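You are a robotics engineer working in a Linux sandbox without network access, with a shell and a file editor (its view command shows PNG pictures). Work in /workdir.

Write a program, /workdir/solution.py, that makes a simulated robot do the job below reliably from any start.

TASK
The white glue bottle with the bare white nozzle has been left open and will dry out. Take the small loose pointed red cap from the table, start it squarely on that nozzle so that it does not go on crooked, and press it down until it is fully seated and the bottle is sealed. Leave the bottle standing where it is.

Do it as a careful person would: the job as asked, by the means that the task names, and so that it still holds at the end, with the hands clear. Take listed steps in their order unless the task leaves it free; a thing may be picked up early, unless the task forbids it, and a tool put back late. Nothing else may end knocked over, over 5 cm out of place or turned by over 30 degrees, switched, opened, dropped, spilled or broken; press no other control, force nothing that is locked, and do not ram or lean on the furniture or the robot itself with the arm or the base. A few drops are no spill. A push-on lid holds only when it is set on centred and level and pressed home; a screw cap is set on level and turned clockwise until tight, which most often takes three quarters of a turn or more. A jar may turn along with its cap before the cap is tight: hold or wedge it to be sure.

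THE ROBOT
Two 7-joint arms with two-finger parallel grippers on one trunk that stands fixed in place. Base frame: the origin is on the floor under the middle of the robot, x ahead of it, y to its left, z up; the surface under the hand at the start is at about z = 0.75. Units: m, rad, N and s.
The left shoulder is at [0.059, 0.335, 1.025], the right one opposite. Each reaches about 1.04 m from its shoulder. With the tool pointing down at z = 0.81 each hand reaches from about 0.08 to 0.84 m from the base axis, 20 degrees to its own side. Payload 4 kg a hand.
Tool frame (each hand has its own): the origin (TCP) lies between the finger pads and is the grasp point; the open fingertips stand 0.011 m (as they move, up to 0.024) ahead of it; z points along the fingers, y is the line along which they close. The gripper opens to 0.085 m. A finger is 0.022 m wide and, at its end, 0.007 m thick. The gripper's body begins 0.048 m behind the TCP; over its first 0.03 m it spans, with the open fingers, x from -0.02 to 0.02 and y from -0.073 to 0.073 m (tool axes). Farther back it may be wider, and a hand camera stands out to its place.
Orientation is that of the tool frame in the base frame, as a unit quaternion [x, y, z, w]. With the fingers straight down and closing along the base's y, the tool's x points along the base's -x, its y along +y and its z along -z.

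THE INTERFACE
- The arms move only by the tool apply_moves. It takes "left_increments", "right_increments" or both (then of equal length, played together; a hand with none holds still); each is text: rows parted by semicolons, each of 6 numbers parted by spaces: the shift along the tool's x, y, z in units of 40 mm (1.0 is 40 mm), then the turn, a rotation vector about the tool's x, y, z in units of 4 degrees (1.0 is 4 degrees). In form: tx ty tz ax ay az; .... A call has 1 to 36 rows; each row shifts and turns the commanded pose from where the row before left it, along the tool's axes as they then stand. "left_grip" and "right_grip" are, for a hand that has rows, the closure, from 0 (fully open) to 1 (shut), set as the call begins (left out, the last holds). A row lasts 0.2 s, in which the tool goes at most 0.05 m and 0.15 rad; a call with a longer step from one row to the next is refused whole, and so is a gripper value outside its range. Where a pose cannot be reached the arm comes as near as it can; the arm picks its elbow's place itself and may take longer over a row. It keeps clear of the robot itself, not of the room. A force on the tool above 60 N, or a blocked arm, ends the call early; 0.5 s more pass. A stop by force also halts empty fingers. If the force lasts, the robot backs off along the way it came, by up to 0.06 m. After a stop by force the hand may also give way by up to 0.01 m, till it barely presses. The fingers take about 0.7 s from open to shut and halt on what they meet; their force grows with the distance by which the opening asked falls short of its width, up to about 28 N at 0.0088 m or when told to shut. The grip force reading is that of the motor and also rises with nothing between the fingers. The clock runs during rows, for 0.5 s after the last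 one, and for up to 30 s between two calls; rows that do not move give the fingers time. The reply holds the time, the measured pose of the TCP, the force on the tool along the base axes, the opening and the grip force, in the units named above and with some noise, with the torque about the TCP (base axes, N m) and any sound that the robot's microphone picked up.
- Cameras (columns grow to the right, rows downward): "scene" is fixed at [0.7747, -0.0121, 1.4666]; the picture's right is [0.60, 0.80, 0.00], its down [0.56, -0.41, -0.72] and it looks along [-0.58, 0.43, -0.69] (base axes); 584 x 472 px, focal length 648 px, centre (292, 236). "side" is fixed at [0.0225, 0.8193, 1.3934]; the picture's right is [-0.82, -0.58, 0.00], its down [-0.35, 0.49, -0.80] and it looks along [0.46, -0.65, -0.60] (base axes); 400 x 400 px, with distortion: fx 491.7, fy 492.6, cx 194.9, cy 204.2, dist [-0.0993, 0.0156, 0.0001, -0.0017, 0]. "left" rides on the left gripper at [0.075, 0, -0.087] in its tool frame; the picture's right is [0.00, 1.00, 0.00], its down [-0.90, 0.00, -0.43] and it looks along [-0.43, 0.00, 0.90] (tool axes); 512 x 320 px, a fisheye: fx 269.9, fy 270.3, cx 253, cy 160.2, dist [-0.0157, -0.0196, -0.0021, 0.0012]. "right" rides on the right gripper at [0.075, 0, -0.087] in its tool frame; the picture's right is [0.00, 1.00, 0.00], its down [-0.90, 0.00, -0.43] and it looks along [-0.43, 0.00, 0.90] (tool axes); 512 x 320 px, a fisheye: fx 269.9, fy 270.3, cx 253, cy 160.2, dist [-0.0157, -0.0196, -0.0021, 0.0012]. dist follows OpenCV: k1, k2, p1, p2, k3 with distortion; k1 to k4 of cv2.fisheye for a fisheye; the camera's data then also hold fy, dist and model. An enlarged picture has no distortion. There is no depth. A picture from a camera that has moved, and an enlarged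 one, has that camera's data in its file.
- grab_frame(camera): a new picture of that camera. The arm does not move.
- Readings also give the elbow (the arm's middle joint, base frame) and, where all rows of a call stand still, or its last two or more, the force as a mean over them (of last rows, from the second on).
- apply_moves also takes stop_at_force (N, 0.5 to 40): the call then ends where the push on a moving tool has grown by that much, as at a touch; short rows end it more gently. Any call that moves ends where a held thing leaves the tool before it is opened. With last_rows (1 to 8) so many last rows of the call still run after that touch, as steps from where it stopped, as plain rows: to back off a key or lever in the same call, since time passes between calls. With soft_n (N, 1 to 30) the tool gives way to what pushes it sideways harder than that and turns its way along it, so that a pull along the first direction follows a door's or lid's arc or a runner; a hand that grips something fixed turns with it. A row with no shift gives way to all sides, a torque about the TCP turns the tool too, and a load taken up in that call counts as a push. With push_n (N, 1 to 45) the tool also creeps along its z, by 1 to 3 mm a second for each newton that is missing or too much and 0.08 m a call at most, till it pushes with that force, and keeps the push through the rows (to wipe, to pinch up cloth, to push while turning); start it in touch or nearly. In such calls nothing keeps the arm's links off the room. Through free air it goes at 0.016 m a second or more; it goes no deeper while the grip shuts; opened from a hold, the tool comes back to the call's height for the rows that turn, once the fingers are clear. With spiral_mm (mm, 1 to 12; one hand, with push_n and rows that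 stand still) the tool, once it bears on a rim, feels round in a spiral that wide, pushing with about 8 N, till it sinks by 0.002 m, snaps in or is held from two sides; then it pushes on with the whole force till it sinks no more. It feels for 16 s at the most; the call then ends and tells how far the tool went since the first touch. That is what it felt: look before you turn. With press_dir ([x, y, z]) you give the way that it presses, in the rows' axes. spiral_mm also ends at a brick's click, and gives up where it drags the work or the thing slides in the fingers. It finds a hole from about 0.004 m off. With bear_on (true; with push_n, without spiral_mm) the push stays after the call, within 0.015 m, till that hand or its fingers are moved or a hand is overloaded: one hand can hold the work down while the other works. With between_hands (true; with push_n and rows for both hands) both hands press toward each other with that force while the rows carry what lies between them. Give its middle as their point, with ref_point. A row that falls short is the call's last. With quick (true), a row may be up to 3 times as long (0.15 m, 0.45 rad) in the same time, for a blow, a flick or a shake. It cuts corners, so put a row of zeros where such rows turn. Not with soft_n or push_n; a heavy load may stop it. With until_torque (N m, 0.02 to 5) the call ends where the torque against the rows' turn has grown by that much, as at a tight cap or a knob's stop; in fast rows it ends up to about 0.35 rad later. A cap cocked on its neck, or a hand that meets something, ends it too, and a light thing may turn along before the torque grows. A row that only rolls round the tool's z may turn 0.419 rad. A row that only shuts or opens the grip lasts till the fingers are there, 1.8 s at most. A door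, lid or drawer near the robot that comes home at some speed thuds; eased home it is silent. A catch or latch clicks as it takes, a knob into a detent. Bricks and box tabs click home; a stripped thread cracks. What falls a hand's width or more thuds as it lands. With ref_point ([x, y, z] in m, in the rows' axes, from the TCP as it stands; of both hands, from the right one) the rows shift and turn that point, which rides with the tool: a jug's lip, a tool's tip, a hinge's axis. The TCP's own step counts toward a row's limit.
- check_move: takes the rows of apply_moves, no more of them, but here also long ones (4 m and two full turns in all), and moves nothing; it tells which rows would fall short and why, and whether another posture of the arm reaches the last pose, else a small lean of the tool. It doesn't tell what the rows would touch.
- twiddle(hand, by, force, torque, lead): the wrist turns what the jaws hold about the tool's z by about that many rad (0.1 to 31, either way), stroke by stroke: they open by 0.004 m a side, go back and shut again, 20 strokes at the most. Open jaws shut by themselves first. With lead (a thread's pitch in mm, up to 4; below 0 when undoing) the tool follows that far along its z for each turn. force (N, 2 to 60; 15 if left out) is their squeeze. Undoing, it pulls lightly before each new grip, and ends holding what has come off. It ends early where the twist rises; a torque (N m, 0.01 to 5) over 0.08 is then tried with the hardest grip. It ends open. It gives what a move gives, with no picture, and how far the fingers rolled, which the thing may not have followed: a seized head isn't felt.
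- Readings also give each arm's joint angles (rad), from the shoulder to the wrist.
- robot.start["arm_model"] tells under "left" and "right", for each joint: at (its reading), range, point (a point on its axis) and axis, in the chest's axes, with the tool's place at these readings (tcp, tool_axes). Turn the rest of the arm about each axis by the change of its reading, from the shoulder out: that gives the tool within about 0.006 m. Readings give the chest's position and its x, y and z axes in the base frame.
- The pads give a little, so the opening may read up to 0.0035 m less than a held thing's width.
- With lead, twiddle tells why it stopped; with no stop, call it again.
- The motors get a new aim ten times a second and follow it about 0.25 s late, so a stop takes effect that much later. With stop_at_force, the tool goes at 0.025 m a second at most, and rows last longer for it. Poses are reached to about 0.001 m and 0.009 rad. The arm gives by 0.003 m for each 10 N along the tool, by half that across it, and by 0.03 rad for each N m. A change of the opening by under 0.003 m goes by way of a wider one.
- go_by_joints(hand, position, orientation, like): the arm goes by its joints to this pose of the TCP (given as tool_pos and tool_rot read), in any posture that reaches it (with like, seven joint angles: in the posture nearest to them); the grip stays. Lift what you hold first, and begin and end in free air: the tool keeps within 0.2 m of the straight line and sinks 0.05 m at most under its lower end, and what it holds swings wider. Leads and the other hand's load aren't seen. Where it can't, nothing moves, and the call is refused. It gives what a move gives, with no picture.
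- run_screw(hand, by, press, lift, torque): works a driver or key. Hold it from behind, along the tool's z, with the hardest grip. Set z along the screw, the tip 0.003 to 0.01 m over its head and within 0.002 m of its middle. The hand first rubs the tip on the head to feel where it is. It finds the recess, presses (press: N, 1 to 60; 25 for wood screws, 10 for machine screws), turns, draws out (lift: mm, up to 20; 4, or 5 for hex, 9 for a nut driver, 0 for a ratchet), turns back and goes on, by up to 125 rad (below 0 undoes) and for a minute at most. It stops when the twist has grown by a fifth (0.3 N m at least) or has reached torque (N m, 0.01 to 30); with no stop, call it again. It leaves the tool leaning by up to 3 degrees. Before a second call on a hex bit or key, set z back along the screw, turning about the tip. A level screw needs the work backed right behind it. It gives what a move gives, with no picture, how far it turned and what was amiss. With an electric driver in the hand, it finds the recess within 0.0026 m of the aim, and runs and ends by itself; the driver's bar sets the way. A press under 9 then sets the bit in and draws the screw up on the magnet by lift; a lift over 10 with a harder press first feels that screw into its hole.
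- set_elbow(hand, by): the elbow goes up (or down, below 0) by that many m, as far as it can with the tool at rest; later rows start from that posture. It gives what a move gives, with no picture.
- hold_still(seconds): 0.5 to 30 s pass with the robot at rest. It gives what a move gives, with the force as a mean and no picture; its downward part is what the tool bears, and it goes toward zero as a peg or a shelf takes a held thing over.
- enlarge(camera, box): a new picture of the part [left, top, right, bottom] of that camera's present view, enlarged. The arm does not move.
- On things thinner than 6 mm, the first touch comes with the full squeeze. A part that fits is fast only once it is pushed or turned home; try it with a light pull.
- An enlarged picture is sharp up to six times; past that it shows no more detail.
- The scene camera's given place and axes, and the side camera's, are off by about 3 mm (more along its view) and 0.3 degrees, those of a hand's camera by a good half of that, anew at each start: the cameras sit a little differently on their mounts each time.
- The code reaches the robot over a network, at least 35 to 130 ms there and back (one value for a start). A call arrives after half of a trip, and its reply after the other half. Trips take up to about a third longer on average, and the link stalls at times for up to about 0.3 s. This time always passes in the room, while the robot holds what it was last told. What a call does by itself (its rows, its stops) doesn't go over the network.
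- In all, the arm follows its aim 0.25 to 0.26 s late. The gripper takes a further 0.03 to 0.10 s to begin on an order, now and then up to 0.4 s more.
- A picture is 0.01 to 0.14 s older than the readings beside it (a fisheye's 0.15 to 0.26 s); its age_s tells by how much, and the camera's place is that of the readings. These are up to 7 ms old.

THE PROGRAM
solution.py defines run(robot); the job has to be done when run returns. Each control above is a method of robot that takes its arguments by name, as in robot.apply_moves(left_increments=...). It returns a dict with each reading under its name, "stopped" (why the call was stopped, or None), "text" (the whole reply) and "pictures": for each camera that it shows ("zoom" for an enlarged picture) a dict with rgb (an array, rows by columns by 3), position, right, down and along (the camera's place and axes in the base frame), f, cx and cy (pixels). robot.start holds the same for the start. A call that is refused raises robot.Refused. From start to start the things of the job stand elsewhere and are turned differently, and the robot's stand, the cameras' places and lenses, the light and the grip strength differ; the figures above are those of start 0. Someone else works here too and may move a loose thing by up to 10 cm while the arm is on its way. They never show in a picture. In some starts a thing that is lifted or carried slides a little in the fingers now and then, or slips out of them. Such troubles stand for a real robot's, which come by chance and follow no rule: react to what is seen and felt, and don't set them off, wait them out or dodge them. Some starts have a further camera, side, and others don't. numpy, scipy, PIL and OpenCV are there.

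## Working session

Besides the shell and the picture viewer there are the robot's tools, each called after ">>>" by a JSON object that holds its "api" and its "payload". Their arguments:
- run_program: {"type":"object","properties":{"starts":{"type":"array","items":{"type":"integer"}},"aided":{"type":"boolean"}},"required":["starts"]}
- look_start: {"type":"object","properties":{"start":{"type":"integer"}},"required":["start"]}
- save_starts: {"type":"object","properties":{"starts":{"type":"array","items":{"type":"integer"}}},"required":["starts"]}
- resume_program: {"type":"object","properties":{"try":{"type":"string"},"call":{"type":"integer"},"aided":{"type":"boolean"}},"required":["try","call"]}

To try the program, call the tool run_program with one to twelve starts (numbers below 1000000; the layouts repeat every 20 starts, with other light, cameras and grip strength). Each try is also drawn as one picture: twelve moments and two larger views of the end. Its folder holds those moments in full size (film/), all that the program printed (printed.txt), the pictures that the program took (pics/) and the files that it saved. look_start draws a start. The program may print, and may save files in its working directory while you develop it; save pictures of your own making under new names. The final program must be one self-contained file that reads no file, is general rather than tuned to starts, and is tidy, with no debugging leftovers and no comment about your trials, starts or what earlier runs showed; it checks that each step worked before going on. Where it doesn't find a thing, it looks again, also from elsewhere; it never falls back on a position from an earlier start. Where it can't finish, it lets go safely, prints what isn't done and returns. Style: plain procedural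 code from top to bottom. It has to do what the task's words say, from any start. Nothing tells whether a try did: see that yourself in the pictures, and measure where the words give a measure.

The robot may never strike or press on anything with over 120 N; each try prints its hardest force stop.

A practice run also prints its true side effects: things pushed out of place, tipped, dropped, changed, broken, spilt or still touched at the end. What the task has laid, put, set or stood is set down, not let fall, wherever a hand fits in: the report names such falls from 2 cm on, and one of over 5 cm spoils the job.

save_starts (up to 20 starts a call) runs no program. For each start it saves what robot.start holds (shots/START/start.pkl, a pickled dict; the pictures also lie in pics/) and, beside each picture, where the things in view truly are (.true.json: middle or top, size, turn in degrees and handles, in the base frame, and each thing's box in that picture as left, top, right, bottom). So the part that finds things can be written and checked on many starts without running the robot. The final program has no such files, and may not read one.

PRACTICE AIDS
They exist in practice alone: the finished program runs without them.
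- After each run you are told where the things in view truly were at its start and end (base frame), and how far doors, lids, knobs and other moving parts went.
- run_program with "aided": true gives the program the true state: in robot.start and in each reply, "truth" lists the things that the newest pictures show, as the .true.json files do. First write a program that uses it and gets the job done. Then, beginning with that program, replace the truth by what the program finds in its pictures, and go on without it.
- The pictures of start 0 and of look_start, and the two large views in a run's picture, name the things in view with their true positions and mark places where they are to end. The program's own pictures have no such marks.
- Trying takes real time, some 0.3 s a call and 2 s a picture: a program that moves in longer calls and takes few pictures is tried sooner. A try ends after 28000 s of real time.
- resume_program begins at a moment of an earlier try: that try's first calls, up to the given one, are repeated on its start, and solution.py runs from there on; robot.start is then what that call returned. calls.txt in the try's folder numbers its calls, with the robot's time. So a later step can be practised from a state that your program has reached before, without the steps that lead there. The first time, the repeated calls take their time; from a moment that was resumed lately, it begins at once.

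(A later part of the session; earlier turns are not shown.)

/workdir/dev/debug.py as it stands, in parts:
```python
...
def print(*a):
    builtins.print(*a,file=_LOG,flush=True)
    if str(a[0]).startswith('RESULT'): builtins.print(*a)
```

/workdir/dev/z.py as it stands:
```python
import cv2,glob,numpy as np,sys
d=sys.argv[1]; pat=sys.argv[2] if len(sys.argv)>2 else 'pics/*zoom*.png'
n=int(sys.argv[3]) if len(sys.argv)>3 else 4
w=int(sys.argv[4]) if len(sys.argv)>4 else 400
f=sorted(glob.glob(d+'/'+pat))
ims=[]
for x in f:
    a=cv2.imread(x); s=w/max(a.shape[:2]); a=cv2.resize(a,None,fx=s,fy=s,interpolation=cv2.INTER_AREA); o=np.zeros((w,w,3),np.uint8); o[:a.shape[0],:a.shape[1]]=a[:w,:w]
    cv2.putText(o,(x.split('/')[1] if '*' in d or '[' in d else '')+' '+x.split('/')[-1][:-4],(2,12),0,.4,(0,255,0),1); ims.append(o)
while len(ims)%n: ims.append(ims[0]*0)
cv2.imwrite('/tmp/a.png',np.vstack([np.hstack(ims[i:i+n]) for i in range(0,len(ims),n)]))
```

```bash
cd /workdir; cut -c1-330 runs/010_start5/log.txt | head -60; echo; cut -c1-230 runs/010_start4/log.txt
```

```text
     match 0.31 [0.6714, -0.0132, 0.75] 3
0.0 find_bottle True  T [0.735, 0.042, 0.763] t0 [0.675, -0.019, 0.814] t0
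     cap shares [1.0]
0.0 measure_loose_cap ([0.7316, 0.0489, 0.7475],[0.0048, -0.0059, 1.0])  T [0.735, 0.042, 0.763] t0 [0.675, -0.019, 0.814] t0
0.0 find_cap ([0.7316, 0.0489, 0.7475],[0.0048, -0.0059, 1.0])  T [0.735, 0.042, 0.763] t0 [0.675, -0.019, 0.814] t0
     not in reach left ([0.7302, 0.057, 0.7785],R[0.06, -0.34, -0.94]) 7 left hand would fall short: row 4, 5, 6, 7 (row 4: joint 7 at its end (1 is at the shoulder); short by 0.029 m and 0.14 rad; another posture of the arm reaches the last pose)
     not in reach left ([0.7295, 0.0607, 0.7785],R[0.09, -0.49, -0.87]) 7 left hand would fall short: row 4, 5, 6, 7 (row 4: joint 7 at its end (1 is at the shoulder); short by 0.023 m and 0.122 rad; another posture of the arm reaches the last pose)
     not in reach left ([0.7275, 0.0602, 0.7785],R[0.17, -0.47, -0.87]) 7 left hand would fall short: row 5, 6, 7 (row 5: joint 7 at its end (1 is at the shoulder); short by 0.071 m and 0.332 rad; another posture of the arm reaches the last pose)
     not in reach left ([0.7288, 0.0566, 0.7785],R[0.12, -0.32, -0.94]) 7 left hand would fall short: row 4, 5, 6, 7 (row 4: joint 7 at its end (1 is at the shoulder); short by 0.006 m and 0.035 rad; another posture of the arm reaches the last pose)
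     not in reach left ([0.7316, 0.0609, 0.7785],R[0.0, -0.5, -0.87]) 8 left hand would fall short: row 5, 6, 7, 8 (row 5: joint 7 at its end (1 is at the shoulder); short by 0.058 m and 0.332 rad; another posture of the arm reaches the last pose)
     not in reach left ([0.7256, 0.0593, 0.7785],R[0.25, -0.43, -0.87]) 7 left hand would fall short: row 5, 6, 7 (row 5: joint 7 at its end (1 is at the shoulder); short by 0.037 m and 0.14 rad; another posture of the arm reaches the last pose)
     not in reach left ([0.7316, 0.0571, 0.7785],R[0.0, -0.34, -0.94]) 8 left hand would fall short: row 4, 5, 6, 7, 8 (row 4: joint 7 at its end (1 is at the shoulder); short by 0.004 m and 0.017 rad; another posture of the arm reaches the last pose)
     not in reach left ([0.7275, 0.056, 0.7785],R[0.17, -0.3, -0.94]) 7 left hand would fall short: row 5, 6, 7 (row 5: joint 7 at its end (1 is at the shoulder); short by 0.053 m and 0.192 rad; another posture of the arm reaches the last pose)
18.2 plan_grasp (-0.8727,0.5236) left [0.4984, 0.2156, 1.0311][-0.1, 0.2, 0.3]
     match 0.28 [0.6714, -0.0148, 0.75] 3
25.9 find_bottle True  T [0.735, 0.042, 0.763] t0 [0.675, -0.019, 0.814] t0
     cap shares [1.0]
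25.9 measure_loose_cap ([0.7377, 0.0393, 0.7471],[-0.0012, 0.0019, 1.0])  T [0.735, 0.042, 0.763] t0 [0.675, -0.019, 0.814] t0
     cap shares [1.0]
31.4 measure_loose_cap ([0.7378, 0.0396, 0.7478],[-0.0012, 0.0027, 1.0])  T [0.735, 0.042, 0.763] t0 [0.675, -0.019, 0.814] t0
     cap shares [0.95]
34.3 measure_loose_cap ([0.7364, 0.0409, 0.7487],[0.0022, -0.0016, 1.0])  T [0.735, 0.042, 0.763] t0 [0.675, -0.019, 0.814] t0
     cap shares [0.77]
39.2 measure_held_cap ([0.0038, -0.0001, 0.0336],[-0.5135, 0.0, -0.8581]) centre [0.738, 0.0401, 0.7754] tilt 0.8 w 0.0143 T [0.736, 0.043, 0.778] t0 [0.675, -0.019, 0.814] t0
   ! 41.7 stopped in row 8 (left hand): the held thing left the tool; the commanded pose is now the measured one ['stopped in row 8 (left hand): the held thing left the tool; the commanded pose is now the measured one'] [0.7236, 0.0455, 0.9244] [-0.2, -2.0, 0.3] 0.0
42.8 carry_over_nozzle False left [0.7242, 0.0467, 0.9243][-0.5, -0.2, 0.4]
     match 0.28 [0.6714, -0.0132, 0.75] 3
46.1 find_bottle True  T [0.755, 0.055, 0.756] t97 [0.675, -0.019, 0.814] t0
     cap shares [0.39]
46.1 measure_loose_cap None  T [0.755, 0.055, 0.756] t97 [0.675, -0.019, 0.814] t0
     cap shares [0.37]
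46.1 measure_loose_cap None  T [0.755, 0.055, 0.756] t97 [0.675, -0.019, 0.814] t0
46.1 measure_loose_cap None  T [0.755, 0.055, 0.756] t97 [0.675, -0.019, 0.814] t0
     cap shares [0.47]
46.1 measure_loose_cap None  T [0.755, 0.055, 0.756] t97 [0.675, -0.019, 0.814] t0
46.1 measure_loose_cap None  T [0.755, 0.055, 0.756] t97 [0.675, -0.019, 0.814] t0
     cap shares [0.31]
46.1 measure_loose_cap None  T [0.755, 0.055, 0.756] t97 [0.675, -0.019, 0.814] t0
46.1 measure_loose_cap None  T [0.755, 0.055, 0.756] t97 [0.675, -0.019, 0.814] t0
     cap shares [0.29]
46.1 measure_loose_cap None  T [0.755, 0.055, 0.756] t97 [0.675, -0.019, 0.814] t0
46.1 measure_loose_cap None  T [0.755, 0.055, 0.756] t97 [0.675, -0.019, 0.814] t0
46.1 measure_loose_cap None  T [0.755, 0.055, 0.756] t97 [0.675, -0.019, 0.814] t0
46.1 measure_loose_cap None  T [0.755, 0.055, 0.756] t97 [0.675, -0.019, 0.814] t0
     cap shares [0.31]
46.1 measure_loose_cap None  T [0.755, 0.055, 0.756] t97 [0.675, -0.019, 0.814] t0
     cap shares [0.42]
52.6 measure_loose_cap None  T [0.755, 0.055, 0.756] t97 [0.675, -0.019, 0.814] t0
     cap shares [0.39]
52.6 measure_loose_cap None  T [0.755, 0.055, 0.756] t97 [0.675, -0.019, 0.814] t0
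52.6 measure_loose_cap None  T [0.755, 0.055, 0.756] t97 [0.675, -0.019, 0.814] t0
52.6 measure_loose_cap None  T [0.755, 0.055, 0.756] t97 [0.675, -0.019, 0.814] t0
52.6 measure_loose_cap None  T [0.755, 0.055, 0.756] t97 [0.675, -0.019, 0.814] t0
     cap shares [0.36]
52.6 measure_loose_cap None  T [0.755, 0.055, 0.756] t97 [0.675, -0.019, 0.814] t0
52.6 measure_loose_cap None  T [0.755, 0.055, 0.756] t97 [0.675, -0.019, 0.814] t0
52.6 measure_loose_cap None  T [0.755, 0.055, 0.756] t97 [0.675, -0.019, 0.814] t0
     cap shares [0.35]
58.4 measure_loose_cap None  T [0.755, 0.055, 0.756] t97 [0.675, -0.019, 0.814] t0
     cap shares [0.35]

     match 0.38 [0.5472, -0.2252, 0.75] 3
0.0 find_bottle True  T [0.735, 0.042, 0.763] t0 [0.545, -0.221, 0.814] t0
     cap shares [1.0]
0.0 measure_loose_cap ([0.739, 0.0387, 0.7488],[0.0023, -0.0051, 1.0])  T [0.735, 0.042, 0.763] t0 [0.545, -0.221, 0.814] t0
0.0 find_cap ([0.739, 0.0387, 0.7488],[0.0023, -0.0051, 1.0])  T [0.735, 0.042, 0.763] t0 [0.545, -0.221, 0.814] t0
17.0 plan_grasp (-0.3491,0.3491) left [0.5342, 0.0994, 1.0102][0.7, 0.8, 0.6]
     match 0.36 [0.5472, -0.2252, 0.75] 3
22.1 find_bottle True  T [0.735, 0.042, 0.763] t0 [0.545, -0.221, 0.814] t0
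     cap shares [0.96]
22.1 measure_loose_cap ([0.7357, 0.0433, 0.7476],[0.0004, 0.0021, 1.0])  T [0.735, 0.042, 0.763] t0 [0.545, -0.221, 0.814] t0
     cap shares [0.96]
27.5 measure_loose_cap ([0.7348, 0.0438, 0.7497],[0.0085, -0.0008, 1.0])  T [0.735, 0.042, 0.763] t0 [0.545, -0.221, 0.814] t0
     cap shares [0.95]
30.4 measure_loose_cap ([0.7348, 0.0438, 0.7497],[0.006, -0.0013, 1.0])  T [0.735, 0.042, 0.763] t0 [0.545, -0.221, 0.814] t0
     cap shares [0.73]
35.1 measure_held_cap ([-0.0, 0.0008, 0.0296],[-0.3259, 0.1033, -0.9398]) centre [0.7381, 0.0446, 0.7786] tilt 6.4 w 0.0144 T [0.737, 0.044, 0.78] t7 [0.545, -0.221, 0.814] t0
40.6 carry_over_nozzle True left [0.5344, -0.22, 0.9313][0.0, 0.2, 0.1]
     match 0.41 [0.5456, -0.2204, 0.75] 2
     neck share 0.89
40.6 measure_nozzle [0.5458, -0.2206, 0.7497]  T [0.543, -0.224, 0.917] t0 [0.545, -0.221, 0.814] t0
     cap shares [0.84]
46.1 measure_held_cap ([-0.0006, 0.0001, 0.03],[-0.3388, 0.1218, -0.933]) centre [0.5462, -0.2218, 0.8998] tilt 1.7 w 0.0144 T [0.545, -0.222, 0.901] t1 [0.545, -0.221, 0.814] t0
     match 0.36 [0.545, -0.2206, 0.75] 2
     neck share 0.90
46.1 measure_nozzle [0.5458, -0.2209, 0.7495]  T [0.544, -0.222, 0.902] t1 [0.545, -0.221, 0.814] t0
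     cap shares [0.82]
51.3 measure_held_cap ([-0.0006, 0.0006, 0.0308],[-0.346, 0.0561, -0.9365]) centre [0.5466, -0.2205, 0.8999] tilt 3.5 w 0.0141 T [0.545, -0.22, 0.901] t4 [0.545, -0.221, 0.814] t0
     match 0.37 [0.545, -0.2201, 0.75] 2
     neck share 0.92
51.3 measure_nozzle [0.546, -0.2209, 0.7493]  T [0.545, -0.22, 0.901] t4 [0.545, -0.221, 0.814] t0
     cap shares [0.79]
54.2 measure_held_cap ([-0.0005, 0.001, 0.0306],[-0.3566, 0.047, -0.9331]) centre [0.5465, -0.2205, 0.9001] tilt 1.0 w 0.0141 T [0.544, -0.22, 0.902] t1 [0.545, -0.221, 0.814] t0
     match 0.39 [0.5452, -0.2201, 0.75] 2
     neck share 0.89
54.2 measure_nozzle [0.5459, -0.2206, 0.7495]  T [0.544, -0.221, 0.902] t1 [0.545, -0.221, 0.814] t0
59.7 start_on_nozzle True left [0.5361, -0.2148, 0.8891][0.4, 0.3, 0.3]
     match 0.31 [0.5459, -0.2206, 0.75] 2
     neck share 0.92
     cap shares [1.0]
63.3 measure_cap_on_bottle ([0.5457, -0.2205, 0.7496],0.001947,0.04057)  T [0.545, -0.221, 0.873] t0 [0.545, -0.221, 0.814] t0
71.5 grip_on_nozzle True left [0.538, -0.2163, 0.8904][-0.5, 0.0, -0.8]
      press 4.2 [ 0.0002 -0.0004 -0.0002] False  T [0.545, -0.221, 0.873] t0 [0.545, -0.221, 0.815] t0
      press 5.1 [ 0.0001 -0.0004 -0.0003] False  T [0.545, -0.221, 0.873] t0 [0.545, -0.221, 0.814] t0
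      press 8.6 [ 0.0004 -0.0006 -0.0004] False  T [0.546, -0.221, 0.873] t1 [0.545, -0.221, 0.815] t0
   ! 76.2 None ['heard: snap'] [0.5381, -0.2169, 0.8889] [-2.4, 0.4, 9.9] 0.0139
      press 9.9 [ 0.0001 -0.0006 -0.0015] True  T [0.545, -0.221, 0.872] t1 [0.545, -0.221, 0.815] t0
      press 12.1 [-0.0001 -0.0004 -0.0016] True  T [0.545, -0.221, 0.872] t1 [0.545, -0.221, 0.814] t0
      press 14.3 [ 0.0001 -0.0003 -0.0016] True  T [0.545, -0.221, 0.872] t1 [0.545, -0.221, 0.814] t0
      press 16.9 [ 0.     -0.0003 -0.0017] True  T [0.545, -0.221, 0.872] t1 [0.545, -0.221, 0.814] t0
85.8 press_home None left [0.5382, -0.2161, 0.8891][0.3, -0.8, 2.4]
     match 0.36 [0.5451, -0.2198, 0.75] 2
     neck share 0.93
     cap shares [0.99]
89.3 measure_cap_on_bottle ([0.5458, -0.2202, 0.7494],-0.0003058,0.04127)  T [0.546, -0.221, 0.872] t0 [0.546, -0.221, 0.814] t0
RESULT True ([0.5457, -0.2205, 0.7496],0.001947,0.04057) ([0.5458, -0.2202, 0.7494],-0.0003058,0.04127)
```

View /workdir/runs/010_start5/film.png

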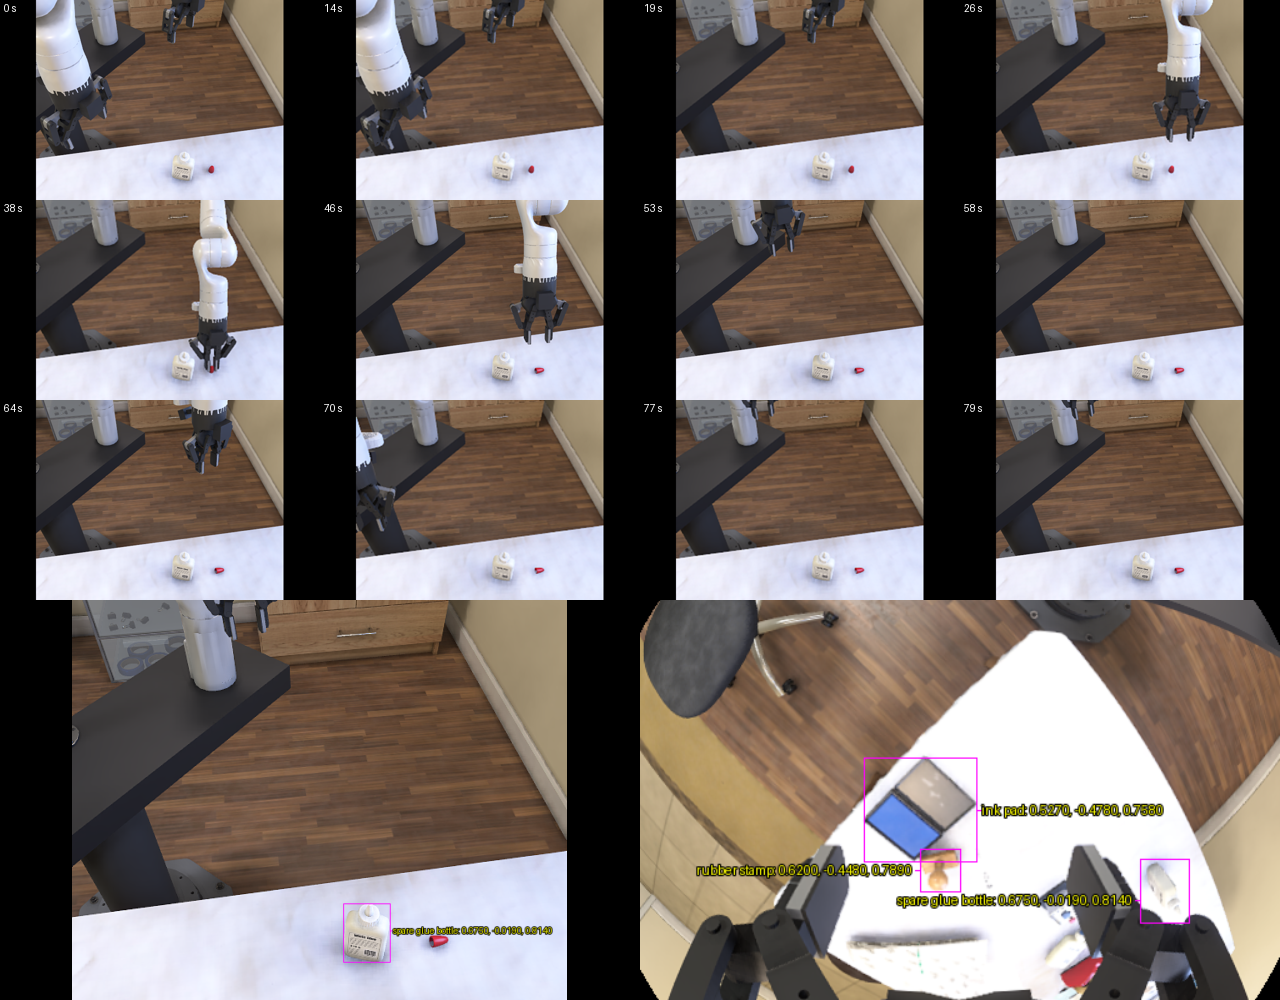

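>>> {"api": "run_program", "payload": {"starts": [0,1,2,3,6,7,8,9], "aided": true}}

```text
start 0: the program ran to its end; ended at 77 s after 53 calls; force stops 0; side effects: none; picture: runs/011_start0/film.png
truly, at the start (base frame, m): spare glue bottle middle [0.443, 0.293, 0.814], turned 27.0 degrees; spare glue cap middle [0.39, 0.55, 0.763], turned 90.0 degrees; paste cap middle [0.572, 0.465, 0.765], turned 112.0 degrees; clear key middle [0.561, 0.369, 0.803], slid to -0.0 (shut 0.0, open 0.006); count key middle [0.561, 0.346, 0.804], slid to -0.0 (shut 0.0, open 0.006); tape roll middle [0.66, 0.606, 0.802], turned to -0.0 degrees (shut 0.0, open 360.0); tape dispenser middle [0.642, 0.605, 0.782], turned -178.0 degrees; ink pad middle [0.61, 0.035, 0.758], turned 90.0 degrees; batch card middle [0.588, 0.195, 0.75], turned -118.0 degrees; paper paste bottle middle [0.625, 0.486, 0.765], turned 112.0 degrees; tally counter middle [0.565, 0.355, 0.773], turned 90.0 degrees; rubber stamp middle [0.655, 0.122, 0.789], turned 152.0 degrees; pen cap middle [0.643, 0.648, 0.757], turned 89.0 degrees; ballpoint pen middle [0.697, 0.653, 0.755], turned 89.0 degrees; clear plastic bag middle [0.674, 0.768, 0.772]; banded pouch stack middle [0.698, 0.754, 0.774], turned 90.0 degrees
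truly, at the end (base frame, m): spare glue bottle middle [0.441, 0.294, 0.814], turned 27.0 degrees; spare glue cap middle [0.441, 0.294, 0.872], turned 67.0 degrees; count key middle [0.561, 0.346, 0.804], slid to -0.0 (shut 0.0, open 0.006); clear key middle [0.561, 0.369, 0.803], slid to -0.0 (shut 0.0, open 0.006); tally counter middle [0.565, 0.355, 0.773], turned 90.0 degrees; batch card middle [0.588, 0.195, 0.75], turned -118.0 degrees; paste cap middle [0.572, 0.465, 0.765], turned 112.0 degrees; rubber stamp middle [0.655, 0.122, 0.789], turned 152.0 degrees; paper paste bottle middle [0.625, 0.486, 0.765], turned 112.0 degrees; ink pad middle [0.61, 0.035, 0.758], turned 90.0 degrees; tape dispenser middle [0.642, 0.605, 0.782], turned -178.0 degrees; tape roll middle [0.66, 0.606, 0.802], turned to -0.0 degrees (shut 0.0, open 360.0); banded sleeve middle [0.854, 0.263, 0.787]; banded sleeve middle [0.854, 0.263, 0.789]; bundle's top sleeve middle [0.856, 0.262, 0.79]; pen cap middle [0.643, 0.648, 0.757], turned 89.0 degrees
truly, parts that move: clear key slides from 0 (shut) to 6 (open) mm: -0 at the start, -0 to -0 on the way, -0 at the end; count key slides from 0 (shut) to 6 (open) mm: -0 at the start, -0 to -0 on the way, -0 at the end; tape roll turns from 0 (shut) to 360 (open) degrees: -0 at the start, -0 to -0 on the way, -0 at the end
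RESULT True ([0.4423, 0.2944, 0.7509],0.001459,0.01731) ([0.4398, 0.2942, 0.7512],0.0004978,0.03718)

start 1: the program ran to its end; ended at 92 s after 66 calls; force stops 0; side effects: none; picture: runs/011_start1/film.png
truly, at the start (base frame, m): spare glue bottle middle [0.585, -0.121, 0.814], turned 117.0 degrees; batch card middle [0.624, -0.278, 0.75], turned -163.0 degrees; rubber stamp middle [0.62, -0.377, 0.789], turned 107.0 degrees; count key middle [0.712, -0.152, 0.804], slid to -0.0 (shut 0.0, open 0.006); ink pad middle [0.527, -0.407, 0.758], turned 45.0 degrees; clear key middle [0.728, -0.136, 0.803], slid to -0.0 (shut 0.0, open 0.006); tally counter middle [0.721, -0.149, 0.773], turned 45.0 degrees; paste cap middle [0.803, -0.076, 0.765], turned 67.0 degrees
truly, at the end (base frame, m): spare glue bottle middle [0.584, -0.121, 0.814], turned 118.0 degrees; spare glue cap middle [0.584, -0.121, 0.872], turned 46.0 degrees; count key middle [0.712, -0.152, 0.804], slid to -0.0 (shut 0.0, open 0.006); clear key middle [0.728, -0.136, 0.803], slid to -0.0 (shut 0.0, open 0.006); tally counter middle [0.721, -0.149, 0.773], turned 45.0 degrees; batch card middle [0.624, -0.278, 0.75], turned -163.0 degrees; paste cap middle [0.803, -0.076, 0.765], turned 67.0 degrees; rubber stamp middle [0.62, -0.377, 0.789], turned 107.0 degrees; paper paste bottle middle [0.856, -0.099, 0.765], turned 67.0 degrees; ink pad middle [0.527, -0.407, 0.758], turned 45.0 degrees; tape dispenser middle [0.953, -0.027, 0.782], turned 137.0 degrees; tape roll middle [0.966, -0.039, 0.802], turned to -0.0 degrees (shut 0.0, open 360.0); banded sleeve middle [0.86, -0.418, 0.787]; banded sleeve middle [0.861, -0.419, 0.789]; bundle's top sleeve middle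 [0.861, -0.421, 0.79]; green rubber band middle [0.869, -0.423, 0.781]
truly, parts that move: count key slides from 0 (shut) to 6 (open) mm: -0 at the start, -0 to -0 on the way, -0 at the end; clear key slides from 0 (shut) to 6 (open) mm: -0 at the start, -0 to -0 on the way, -0 at the end; tape roll turns from 0 (shut) to 360 (open) degrees: -0 at the start, -0 to -0 on the way, -0 at the end
RESULT True ([0.5865, -0.1227, 0.7492],0.001439,0.02699) ([0.5857, -0.1225, 0.7488],0.0005594,0.03114)

start 2: the program ran to its end; ended at 108 s after 83 calls; force stops 0; side effects: none; picture: runs/011_start2/film.png
truly, at the start (base frame, m): spare glue bottle middle [0.44, 0.232, 0.814], turned 85.0 degrees; spare glue cap middle [0.39, 0.55, 0.763], turned 90.0 degrees; tape roll middle [0.66, 0.605, 0.802], turned to -0.0 degrees (shut 0.0, open 360.0); paste cap middle [0.572, 0.464, 0.765], turned 112.0 degrees; tape dispenser middle [0.643, 0.605, 0.782], turned -178.0 degrees; pen cap middle [0.643, 0.648, 0.757], turned 89.0 degrees; clear key middle [0.561, 0.369, 0.803], slid to -0.0 (shut 0.0, open 0.006); paper paste bottle middle [0.625, 0.486, 0.765], turned 112.0 degrees; count key middle [0.561, 0.346, 0.804], slid to -0.0 (shut 0.0, open 0.006); tally counter middle [0.565, 0.355, 0.773], turned 90.0 degrees; clear plastic bag middle [0.675, 0.768, 0.772]; ballpoint pen middle [0.697, 0.653, 0.755], turned 89.0 degrees; green plastic bag middle [0.657, 0.776, 0.75]; banded pouch stack middle [0.698, 0.754, 0.774], turned 90.0 degrees; ink pad middle [0.61, 0.035, 0.758], turned 90.0 degrees; rubber stamp middle [0.655, 0.122, 0.789], turned 152.0 degrees
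truly, at the end (base frame, m): spare glue bottle middle [0.439, 0.234, 0.814], turned 85.0 degrees; spare glue cap middle [0.439, 0.234, 0.872], turned 5.0 degrees; count key middle [0.561, 0.346, 0.804], slid to -0.0 (shut 0.0, open 0.006); clear key middle [0.561, 0.369, 0.803], slid to -0.0 (shut 0.0, open 0.006); batch card middle [0.588, 0.195, 0.75], turned -118.0 degrees; tally counter middle [0.565, 0.355, 0.773], turned 90.0 degrees; rubber stamp middle [0.655, 0.122, 0.789], turned 152.0 degrees; paste cap middle [0.572, 0.464, 0.765], turned 112.0 degrees; ink pad middle [0.61, 0.035, 0.758], turned 90.0 degrees; paper paste bottle middle [0.625, 0.486, 0.765], turned 112.0 degrees; banded sleeve middle [0.854, 0.263, 0.787]; banded sleeve middle [0.855, 0.262, 0.789]; bundle's top sleeve middle [0.856, 0.261, 0.79]; tape dispenser middle [0.643, 0.605, 0.782], turned -178.0 degrees
truly, parts that move: tape roll turns from 0 (shut) to 360 (open) degrees: -0 at the start, -0 to -0 on the way, -0 at the end; clear key slides from 0 (shut) to 6 (open) mm: -0 at the start, -0 to -0 on the way, -0 at the end; count key slides from 0 (shut) to 6 (open) mm: -0 at the start, -0 to -0 on the way, -0 at the end
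RESULT True ([0.4394, 0.2317, 0.7492],0.001439,0.0342) ([0.44, 0.2329, 0.7468],0.0007099,0.006796)

start 3: the program ran to its end; ended at 82 s after 74 calls; force stops 0; side effects: none; picture: runs/011_start3/film.png
truly, at the start (base frame, m): spare glue bottle middle [0.663, -0.016, 0.814], turned 117.0 degrees; count key middle [0.712, -0.223, 0.804], slid to -0.0 (shut 0.0, open 0.006); batch card middle [0.624, -0.349, 0.75], turned -163.0 degrees; clear key middle [0.728, -0.207, 0.803], slid to -0.0 (shut 0.0, open 0.006); tally counter middle [0.721, -0.219, 0.773], turned 45.0 degrees; rubber stamp middle [0.62, -0.448, 0.789], turned 107.0 degrees; ink pad middle [0.527, -0.478, 0.758], turned 45.0 degrees; paste cap middle [0.803, -0.147, 0.765], turned 67.0 degrees
truly, at the end (base frame, m): spare glue bottle middle [0.663, -0.016, 0.814], turned 117.0 degrees; spare glue cap middle [0.663, -0.016, 0.872], turned 38.0 degrees; clear key middle [0.728, -0.207, 0.803], slid to -0.0 (shut 0.0, open 0.006); count key middle [0.712, -0.223, 0.804], slid to -0.0 (shut 0.0, open 0.006); paste cap middle [0.803, -0.147, 0.765], turned 67.0 degrees; tally counter middle [0.721, -0.219, 0.773], turned 45.0 degrees; paper paste bottle middle [0.856, -0.169, 0.765], turned 67.0 degrees; tape dispenser middle [0.953, -0.098, 0.782], turned 137.0 degrees; tape roll middle [0.966, -0.11, 0.802], turned to -0.0 degrees (shut 0.0, open 360.0); pen cap middle [0.984, -0.067, 0.757], turned 44.0 degrees; batch card middle [0.624, -0.349, 0.75], turned -163.0 degrees; ballpoint pen middle [1.025, -0.102, 0.755], turned 44.0 degrees; ink pad middle [0.527, -0.478, 0.758], turned 45.0 degrees; rubber stamp middle [0.62, -0.448, 0.789], turned 107.0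 degrees
truly, parts that move: count key slides from 0 (shut) to 6 (open) mm: -0 at the start, -0 to -0 on the way, -0 at the end; clear key slides from 0 (shut) to 6 (open) mm: -0 at the start, -0 to -0 on the way, -0 at the end; tape roll turns from 0 (shut) to 360 (open) degrees: -0 at the start, -0 to -0 on the way, -0 at the end
RESULT True ([0.6641, -0.0161, 0.7482],0.001748,0.02502) ([0.6641, -0.0165, 0.7485],0.0002953,0.01812)

start 6: the program ran to its end; ended at 80 s after 56 calls; force stops 0; side effects: none; picture: runs/011_start6/film.png
truly, at the start (base frame, m): spare glue bottle middle [0.621, -0.103, 0.814], turned 121.0 degrees; spare glue cap middle [0.735, 0.042, 0.763], turned 45.0 degrees; count key middle [0.712, -0.223, 0.804], slid to -0.0 (shut 0.0, open 0.006); batch card middle [0.624, -0.349, 0.75], turned -163.0 degrees; clear key middle [0.728, -0.206, 0.803], slid to -0.0 (shut 0.0, open 0.006)
truly, at the end (base frame, m): spare glue bottle middle [0.62, -0.103, 0.814], turned 121.0 degrees; spare glue cap middle [0.62, -0.103, 0.872], turned 42.0 degrees; clear key middle [0.728, -0.206, 0.803], slid to -0.0 (shut 0.0, open 0.006); count key middle [0.712, -0.223, 0.804], slid to -0.0 (shut 0.0, open 0.006); tally counter middle [0.721, -0.219, 0.773], turned 45.0 degrees; paste cap middle [0.803, -0.147, 0.765], turned 67.0 degrees; batch card middle [0.624, -0.349, 0.75], turned -163.0 degrees; paper paste bottle middle [0.856, -0.169, 0.765], turned 67.0 degrees; tape dispenser middle [0.953, -0.098, 0.782], turned 137.0 degrees; tape roll middle [0.966, -0.109, 0.802], turned to -0.0 degrees (shut 0.0, open 360.0); rubber stamp middle [0.62, -0.448, 0.789], turned 107.0 degrees; pen cap middle [0.984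, -0.067, 0.757], turned 44.0 degrees; ink pad middle [0.527, -0.477, 0.758], turned 45.0 degrees; ballpoint pen middle [1.025, -0.102, 0.755], turned 44.0 degrees
truly, parts that move: count key slides from 0 (shut) to 6 (open) mm: -0 at the start, -0 to -0 on the way, -0 at the end; clear key slides from 0 (shut) to 6 (open) mm: -0 at the start, -0 to -0 on the way, -0 at the end; tape roll turns from 0 (shut) to 360 (open) degrees: -0 at the start, -0 to -0 on the way, -0 at the end
RESULT True ([0.6202, -0.103, 0.7513],0.002087,0.03014) ([0.6204, -0.103, 0.7513],0.0004408,0.02045)

start 7: the program ran to its end; ended at 86 s after 72 calls; force stops 0; side effects: spare glue/cap is still touched; picture: runs/011_start7/film.png
truly, at the start (base frame, m): spare glue bottle middle [0.496, -0.214, 0.814], turned -148.0 degrees; spare glue cap middle [0.7, 0.007, 0.763], turned 45.0 degrees; batch card middle [0.589, -0.384, 0.75], turned -163.0 degrees; count key middle [0.677, -0.258, 0.804], slid to -0.0 (shut 0.0, open 0.006); rubber stamp middle [0.585, -0.483, 0.789], turned 107.0 degrees; clear key middle [0.693, -0.242, 0.803], slid to -0.0 (shut 0.0, open 0.006); ink pad middle [0.492, -0.513, 0.758], turned 45.0 degrees; tally counter middle [0.686, -0.255, 0.773], turned 45.0 degrees; paste cap middle [0.768, -0.182, 0.765], turned 67.0 degrees
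truly, at the end (base frame, m): spare glue bottle middle [0.496, -0.214, 0.814], turned -148.0 degrees; spare glue cap middle [0.597, -0.102, 0.78], turned 28.0 degrees; clear key middle [0.693, -0.242, 0.803], slid to -0.0 (shut 0.0, open 0.006); count key middle [0.677, -0.258, 0.804], slid to -0.0 (shut 0.0, open 0.006); tally counter middle [0.686, -0.255, 0.773], turned 45.0 degrees; paste cap middle [0.768, -0.182, 0.765], turned 67.0 degrees; paper paste bottle middle [0.821, -0.205, 0.765], turned 67.0 degrees; batch card middle [0.589, -0.384, 0.75], turned -163.0 degrees; tape dispenser middle [0.917, -0.133, 0.782], turned 137.0 degrees; tape roll middle [0.93, -0.145, 0.802], turned to -0.0 degrees (shut 0.0, open 360.0); pen cap middle [0.948, -0.103, 0.757], turned 44.0 degrees; rubber stamp middle [0.585, -0.483, 0.789], turned 107.0 degrees; ballpoint pen middle [0.99, -0.138, 0.755], turned 44.0 degrees; ink pad middle [0.492, -0.513, 0.758], turned 45.0 degrees
truly, parts that move: count key slides from 0 (shut) to 6 (open) mm: -0 at the start, -0 to -0 on the way, -0 at the end; clear key slides from 0 (shut) to 6 (open) mm: -0 at the start, -0 to -0 on the way, -0 at the end; tape roll turns from 0 (shut) to 360 (open) degrees: -0 at the start, -0 to -0 on the way, -0 at the end
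RESULT not done

start 8: the program ran to its end; ended at 86 s after 65 calls; force stops 0; side effects: none; picture: runs/011_start8/film.png
truly, at the start (base frame, m): spare glue bottle middle [0.575, -0.189, 0.814], turned 43.0 degrees; count key middle [0.712, -0.223, 0.804], slid to -0.0 (shut 0.0, open 0.006); batch card middle [0.624, -0.349, 0.75], turned -163.0 degrees; spare glue cap middle [0.735, 0.042, 0.763], turned 45.0 degrees; clear key middle [0.728, -0.207, 0.803], slid to -0.0 (shut 0.0, open 0.006); rubber stamp middle [0.62, -0.448, 0.789], turned 107.0 degrees; tally counter middle [0.721, -0.219, 0.773], turned 45.0 degrees; ink pad middle [0.527, -0.478, 0.758], turned 45.0 degrees
truly, at the end (base frame, m): spare glue bottle middle [0.575, -0.189, 0.814], turned 43.0 degrees; spare glue cap middle [0.575, -0.189, 0.872], turned 24.0 degrees; count key middle [0.712, -0.223, 0.804], slid to -0.0 (shut 0.0, open 0.006); clear key middle [0.728, -0.207, 0.803], slid to -0.0 (shut 0.0, open 0.006); tally counter middle [0.721, -0.219, 0.773], turned 45.0 degrees; batch card middle [0.624, -0.349, 0.75], turned -163.0 degrees; paste cap middle [0.803, -0.147, 0.765], turned 67.0 degrees; rubber stamp middle [0.62, -0.448, 0.789], turned 107.0 degrees; paper paste bottle middle [0.856, -0.169, 0.765], turned 67.0 degrees; ink pad middle [0.527, -0.478, 0.758], turned 45.0 degrees; tape dispenser middle [0.953, -0.098, 0.782], turned 137.0 degrees; tape roll middle [0.966, -0.11, 0.802], turned to -0.0 degrees (shut 0.0, open 360.0); banded sleeve middle [0.86, -0.489, 0.787]; banded sleeve middle [0.861, -0.49, 0.789]; bundle's top sleeve middle [0.861, -0.492, 0.79]
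truly, parts that move: count key slides from 0 (shut) to 6 (open) mm: -0 at the start, -0 to -0 on the way, -0 at the end; clear key slides from 0 (shut) to 6 (open) mm: -0 at the start, -0 to -0 on the way, -0 at the end; tape roll turns from 0 (shut) to 360 (open) degrees: -0 at the start, -0 to -0 on the way, -0 at the end
RESULT True ([0.5743, -0.1876, 0.7504],0.001351,0.02107) ([0.5742, -0.1881, 0.7502],-0.001007,0.05982)

start 9: the program ran to its end; ended at 81 s after 56 calls; force stops 0; side effects: none; picture: runs/011_start9/film.png
truly, at the start (base frame, m): spare glue bottle middle [0.499, -0.163, 0.814], turned 36.0 degrees; rubber stamp middle [0.585, -0.412, 0.789], turned 107.0 degrees; batch card middle [0.589, -0.313, 0.75], turned -163.0 degrees; ink pad middle [0.492, -0.442, 0.758], turned 45.0 degrees; count key middle [0.677, -0.188, 0.804], slid to -0.0 (shut 0.0, open 0.006); clear key middle [0.693, -0.171, 0.803], slid to -0.0 (shut 0.0, open 0.006); tally counter middle [0.686, -0.184, 0.773], turned 45.0 degrees; spare glue cap middle [0.7, 0.078, 0.763], turned 45.0 degrees
truly, at the end (base frame, m): spare glue bottle middle [0.499, -0.163, 0.814], turned 36.0 degrees; spare glue cap middle [0.499, -0.163, 0.872], turned 38.0 degrees; count key middle [0.677, -0.188, 0.804], slid to -0.0 (shut 0.0, open 0.006); tally counter middle [0.686, -0.184, 0.773], turned 45.0 degrees; batch card middle [0.589, -0.313, 0.75], turned -163.0 degrees; rubber stamp middle [0.585, -0.412, 0.789], turned 107.0 degrees; paste cap middle [0.768, -0.112, 0.765], turned 67.0 degrees; ink pad middle [0.492, -0.442, 0.758], turned 45.0 degrees; paper paste bottle middle [0.821, -0.134, 0.765], turned 67.0 degrees
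truly, parts that move: count key slides from 0 (shut) to 6 (open) mm: -0 at the start, -0 to -0 on the way, -0 at the end; clear key slides from 0 (shut) to 6 (open) mm: -0 at the start, -0 to -0 on the way, -0 at the end; tape roll turns from 0 (shut) to 360 (open) degrees: -0 at the start, -0 to -0 on the way, -0 at the end
RESULT True ([0.4958, -0.1624, 0.7522],0.00232,0.03473) ([0.4959, -0.1625, 0.7522],0.0007032,0.02349)
```

```bash
cd /workdir; grep -v "match\|neck" runs/011_start7/log.txt | cut -c1-200 | tail -28; for n in 0 1 2 3 6 8 9; do echo == $n; grep "held_cap\|  !\|plan_grasp" runs/011_start$n/log.txt | sed 's/measure_held_cap//; s/ \[[^]]*0.81[45]\] t[0-9]$//' | cut -c1-150; grep "shares" runs/011_start$n/log.txt | tr -d '\n' | sed 's/ *cap shares//g'; echo; done; python3 - <<'EOF'
import pickle
s=pickle.load(open('/workdir/shots/5/start.pkl','rb'))
for h in ('left','right'): print(h,s['arm_model'][h]['range'],s['arm_model'][h]['at'])
EOF
```

```text
42.9 find_cap ([0.697, 0.0106, 0.7493],[0.001, -0.0052, 1.0])  T [0.701, 0.008, 0.763] t0 [0.496, -0.214, 0.814] t0
42.9 plan_grasp (-0.5236,0.3491) left [0.6751, -0.0128, 0.9249][-0.1, 1.6, 0.4]
47.0 find_bottle True  T [0.701, 0.008, 0.763] t0 [0.496, -0.214, 0.814] t0
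     cap shares [0.98]
47.0 measure_loose_cap ([0.7042, 0.0088, 0.7475],[-0.0019, -0.0007, 1.0])  T [0.701, 0.008, 0.763] t0 [0.496, -0.214, 0.814] t0
     cap shares [0.98]
52.3 measure_loose_cap ([0.7044, 0.0081, 0.7485],[-0.0003, -0.0013, 1.0])  T [0.701, 0.008, 0.763] t0 [0.496, -0.214, 0.814] t0
     cap shares [0.99]
55.1 measure_loose_cap ([0.7043, 0.0085, 0.7493],[-0.0017, -0.0003, 1.0])  T [0.701, 0.008, 0.763] t0 [0.496, -0.214, 0.814] t0
     cap shares [0.79]
59.7 measure_held_cap ([0.0034, 0.002, 0.0312],[-0.3464, -0.0099, -0.938]) centre [0.7049, 0.0107, 0.7756] tilt 1.0 w 0.0140 T [0.701, 0.011, 0.777] t1 [0.496, -0.214, 0.814] t0
   ! 64.1 stopped in row 18 (left hand): the held thing left the tool; the commanded pose is now the measured one ['heard: thud', 'stopped in row 18 (left hand): the held thing left the tool; the comm
65.1 carry_over_nozzle False left [0.5257, -0.1674, 0.9331][-0.2, 0.0, 0.1]
68.2 find_bottle True  T [0.595, -0.101, 0.763] t0 [0.496, -0.214, 0.814] t0
     cap shares [1.0]
68.2 measure_loose_cap ([0.5907, -0.1, 0.7496],[0.0028, -0.0041, 1.0])  T [0.595, -0.101, 0.763] t0 [0.496, -0.214, 0.814] t0
68.2 find_cap ([0.5907, -0.1, 0.7496],[0.0028, -0.0041, 1.0])  T [0.595, -0.101, 0.763] t0 [0.496, -0.214, 0.814] t0
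68.2 plan_grasp (-0.6981,0.3491) left [0.5257, -0.1674, 0.9331][-0.4, 1.0, 0.4]
72.9 find_bottle True  T [0.595, -0.101, 0.763] t0 [0.496, -0.214, 0.814] t0
     cap shares [0.99]
72.9 measure_loose_cap ([0.5977, -0.1009, 0.748],[-0.0027, 0.0005, 1.0])  T [0.595, -0.101, 0.763] t0 [0.496, -0.214, 0.814] t0
     cap shares [0.98]
78.3 measure_loose_cap ([0.5978, -0.1013, 0.7488],[-0.001, 0.0017, 1.0])  T [0.595, -0.101, 0.763] t0 [0.496, -0.214, 0.814] t0
     cap shares [0.98]
80.9 measure_loose_cap ([0.5979, -0.1014, 0.7488],[-0.0024, 0.0001, 1.0])  T [0.595, -0.101, 0.763] t0 [0.496, -0.214, 0.814] t0
     cap shares [0.37]
85.6 measure_held_cap None 
RESULT not done
== 0
20.2 plan_grasp (0.5236,0.1745) left [0.4073, 0.553, 1.0249][0.5, -1.1, -0.5]
37.8  ([-0.0006, 0.0006, 0.0257],[-0.2029, 0.1252, -0.9712]) centre [0.3887, 0.5551, 0.7803] tilt 7.5 w 0.0148 T [0.388, 0.554, 0.781] t7
48.2  ([-0.0008, 0.0006, 0.0256],[-0.1896, 0.1236, -0.9741]) centre [0.4433, 0.294, 0.9012] tilt 0.6 w 0.0148 T [0.442, 0.293, 0.901] t2
   ! 68.7 None ['heard: snap'] [0.4396, 0.2913, 0.89] [-1.7, 1.2, 9.1] 0.014
 [1.0] [0.99] [0.98] [0.99] [0.79] [0.74] [0.95] [0.95]
== 1
20.6 plan_grasp (-0.3491,0.3491) left [0.4214, 0.1837, 1.0964][0.1, -0.7, -0.4]
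41.5  ([0.0025, -0.0002, 0.0307],[-0.343, -0.0809, -0.9358]) centre [0.7378, 0.1101, 0.7773] tilt 4.7 w 0.0143 T [0.735, 0.112, 0.779] t5
51.9  ([0.0026, 0.0003, 0.0307],[-0.3515, -0.0922, -0.9316]) centre [0.5875, -0.1221, 0.8986] tilt 0.9 w 0.0143 T [0.585, -0.12, 0.901] t0
56.9  ([0.0024, 0.0003, 0.0308],[-0.3502, -0.0896, -0.9324]) centre [0.5869, -0.1225, 0.8985] tilt 0.4 w 0.0143 T [0.585, -0.12, 0.9] t1
   ! 78.3 None ['heard: snap'] [0.5806, -0.1156, 0.8877] [-2.0, 3.3, 10.9] 0.0144
 [0.96] [1.0] [1.0] [1.0] [0.83] [0.85] [0.89] [1.0] [0.99]
== 2
22.1 plan_grasp (0.5236,0.1745) left [0.4023, 0.611, 1.0316][-0.5, -0.1, -0.3]
41.9  ([0.0017, -0.0007, 0.0313],[-0.1871, 0.0074, -0.9823]) centre [0.3906, 0.5475, 0.7742] tilt 1.0 w 0.0148 T [0.389, 0.547, 0.777] t1
   ! 45.6 stopped in row 15 (left hand): the held thing left the tool; the commanded pose is now the measured one ['heard: thud', 'stopped in row 15 (
49.7 plan_grasp (0.8727,0.1745) left [0.4161, 0.3652, 0.9318][0.8, 0.6, -0.3]
68.4  ([-0.0012, -0.0008, 0.0302],[-0.1506, 0.0536, -0.9871]) centre [0.4061, 0.4625, 0.7755] tilt 3.4 w 0.0146 T [0.405, 0.463, 0.778] t6
77.5  ([-0.0013, -0.0011, 0.0297],[-0.13, 0.0799, -0.9883]) centre [0.4389, 0.2312, 0.8998] tilt 2.0 w 0.0146 T [0.439, 0.232, 0.902] t3
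80.2  ([-0.0012, -0.0011, 0.0296],[-0.1267, 0.0816, -0.9886]) centre [0.4394, 0.2311, 0.8989] tilt 0.1 w 0.0146 T [0.44, 0.232, 0.901] t2
   ! 100.5 None ['heard: snap'] [0.4361, 0.2302, 0.8873] [-2.1, -1.3, 12.1] 0.014
 [0.98] [1.0] [1.0] [0.99] [0.94] [1.0] [1.0] [0.99] [0.98] [0.65] [0.84] [0.84] [1.0] [1.0]
== 3
20.7 plan_grasp (-0.1745,0.1745) left [0.4375, 0.1408, 1.1157][0.6, -0.3, 0.4]
39.4  ([-0.0011, 0.0006, 0.0318],[-0.1691, -0.0494, -0.9844]) centre [0.7404, 0.0423, 0.7747] tilt 2.9 w 0.0145 T [0.738, 0.042, 0.778] t3
48.6  ([-0.001, 0.0008, 0.0322],[-0.1809, -0.0615, -0.9816]) centre [0.6638, -0.0161, 0.8976] tilt 0.8 w 0.0145 T [0.661, -0.015, 0.901] t1
   ! 69.3 None ['heard: snap'] [0.6605, -0.0129, 0.8866] [-1.4, 1.5, 11.0] 0.0152
 [0.95] [0.93] [0.99] [0.98] [0.86] [0.88] [1.0] [0.99]
== 6
19.2 plan_grasp (-0.3491,0.3491) left [0.5101, 0.1874, 1.0169][-0.3, 0.4, -0.3]
39.1  ([0.0013, 0.0004, 0.0278],[-0.3609, -0.0928, -0.928]) centre [0.7358, 0.041, 0.7797] tilt 5.4 w 0.0143 T [0.735, 0.041, 0.779] t5
49.0  ([0.0014, 0.0004, 0.0273],[-0.344, -0.0996, -0.9337]) centre [0.6199, -0.1028, 0.9019] tilt 1.4 w 0.0140 T [0.62, -0.103, 0.901] t1
   ! 69.2 None ['heard: snap'] [0.6141, -0.0973, 0.89] [0.1, 1.0, 8.9] 0.0139
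 [0.97] [0.96] [1.0] [1.0] [0.78] [0.91] [0.93] [0.85]
== 8
17.2 plan_grasp (-0.3491,0.3491) left [0.5386, 0.0733, 1.06][0.3, 0.6, 0.4]
35.2  ([0.0022, -0.0003, 0.0288],[-0.3613, 0.1213, -0.9245]) centre [0.7359, 0.044, 0.7787] tilt 7.0 w 0.0141 T [0.736, 0.044, 0.779] t6
45.8  ([0.0022, 0.0, 0.0284],[-0.3482, 0.1249, -0.9291]) centre [0.5747, -0.1866, 0.9013] tilt 0.5 w 0.0141 T [0.575, -0.188, 0.901] t1
49.8  ([0.0023, -0.0, 0.0284],[-0.3321, 0.1224, -0.9353]) centre [0.5744, -0.1876, 0.9005] tilt 0.8 w 0.0141 T [0.574, -0.189, 0.9] t1
   ! 72.9 None ['heard: snap'] [0.5652, -0.1849, 0.8895] [-1.2, 1.7, 11.1] 0.0136
 [1.0] [0.96] [0.98] [0.99] [0.71] [0.87] [0.89] [0.99] [0.98]
== 9
19.5 plan_grasp (-0.3491,0.3491) left [0.4516, 0.0868, 1.0483][-0.4, -0.1, 0.2]
38.2  ([0.0007, -0.0017, 0.0273],[-0.3551, -0.0251, -0.9345]) centre [0.6966, 0.0745, 0.7807] tilt 2.0 w 0.0136 T [0.699, 0.076, 0.779] t1
47.8  ([0.0007, -0.0015, 0.0272],[-0.352, -0.0244, -0.9357]) centre [0.4962, -0.1621, 0.9033] tilt 0.2 w 0.0136 T [0.499, -0.162, 0.901] t1
   ! 70.1 None ['heard: snap'] [0.4915, -0.1558, 0.8915] [-1.8, 0.8, 9.8] 0.0127
 [1.0] [0.93] [1.0] [0.99] [0.78] [0.76] [1.0] [1.0]
left [[-3.05433, 3.05433], [-2.19911, 2.19911], [-3.05433, 3.05433], [0.03491, 2.53073], [-3.05433, 3.05433], [-2.04204, 2.04204], [-3.05433, 3.05433]] [-0.34872, 0.54018, -1.00042, 1.43676, 0.45553, 1.40918, 2.48378]
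right [[-3.05433, 3.05433], [-2.19911, 2.19911], [-3.05433, 3.05433], [0.03491, 2.53073], [-3.05433, 3.05433], [-2.04204, 2.04204], [-3.05433, 3.05433]] [-0.06248, 0.5332, -0.68644, 1.34705, 0.33441, 1.37706, 2.52305]
```

```bash
cd /workdir; grep -v "match\|neck" runs/011_start7/log.txt | cut -c1-300 | head -17 | tail -12; grep "  !" runs/011_start[27]/log.txt | cut -c200-420; ls runs/011_start7/*.jpg | wc -l; python3 dev/z.py runs/011_start7 'fit0[012]*.jpg' 7 230
```

```text
23.5 find_bottle True  T [0.7, 0.007, 0.763] t0 [0.496, -0.214, 0.814] t0
     cap shares [0.98]
23.5 measure_loose_cap ([0.7036, 0.0078, 0.7473],[-0.0013, -0.0004, 1.0])  T [0.7, 0.007, 0.763] t0 [0.496, -0.214, 0.814] t0
     cap shares [0.97]
28.9 measure_loose_cap ([0.7035, 0.0074, 0.7481],[-0.0009, -0.0019, 1.0])  T [0.7, 0.007, 0.763] t0 [0.496, -0.214, 0.814] t0
     cap shares [0.99]
31.6 measure_loose_cap ([0.7033, 0.0072, 0.7488],[-0.0017, 0.0003, 1.0])  T [0.7, 0.007, 0.763] t0 [0.496, -0.214, 0.814] t0
     cap shares [0.72]
36.2 measure_held_cap ([0.0035, 0.0022, 0.0334],[-0.3125, -0.0282, -0.9495]) centre [0.7026, 0.0086, 0.7732] tilt 2.5 w 0.0133 T [0.699, 0.008, 0.774] t3 [0.496, -0.214, 0.814] t0
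   ! 38.7 stopped in row 9 (left hand): the held thing left the tool; the commanded pose is now the measured one ['stopped in row 9 (left hand): the held thing left the tool; the commanded pose is now the measured one'] [0.6741, -0.0147, 0.9254] [-0.3, -1.8, 0.0] 0.0001
39.8 carry_over_nozzle False left [0.675, -0.0128, 0.9249][0.5, -0.5, 0.4]
42.9 find_bottle True  T [0.701, 0.008, 0.763] t0 [0.496, -0.214, 0.814] t0
g left the tool; the commanded pose is now the measured one'] [0.4162, 0.3648, 0.9318] [0.5, -0.1, 0.5] 0.0

the commanded pose is now the measured one'] [0.6741, -0.0147, 0.9254] [-0.3, -1.8, 0.0] 0.0001
g left the tool; the commanded pose is now the measured one'] [0.5229, -0.1699, 0.9332] [-1.3, -0.9, 0.1] 0.0003
21
```

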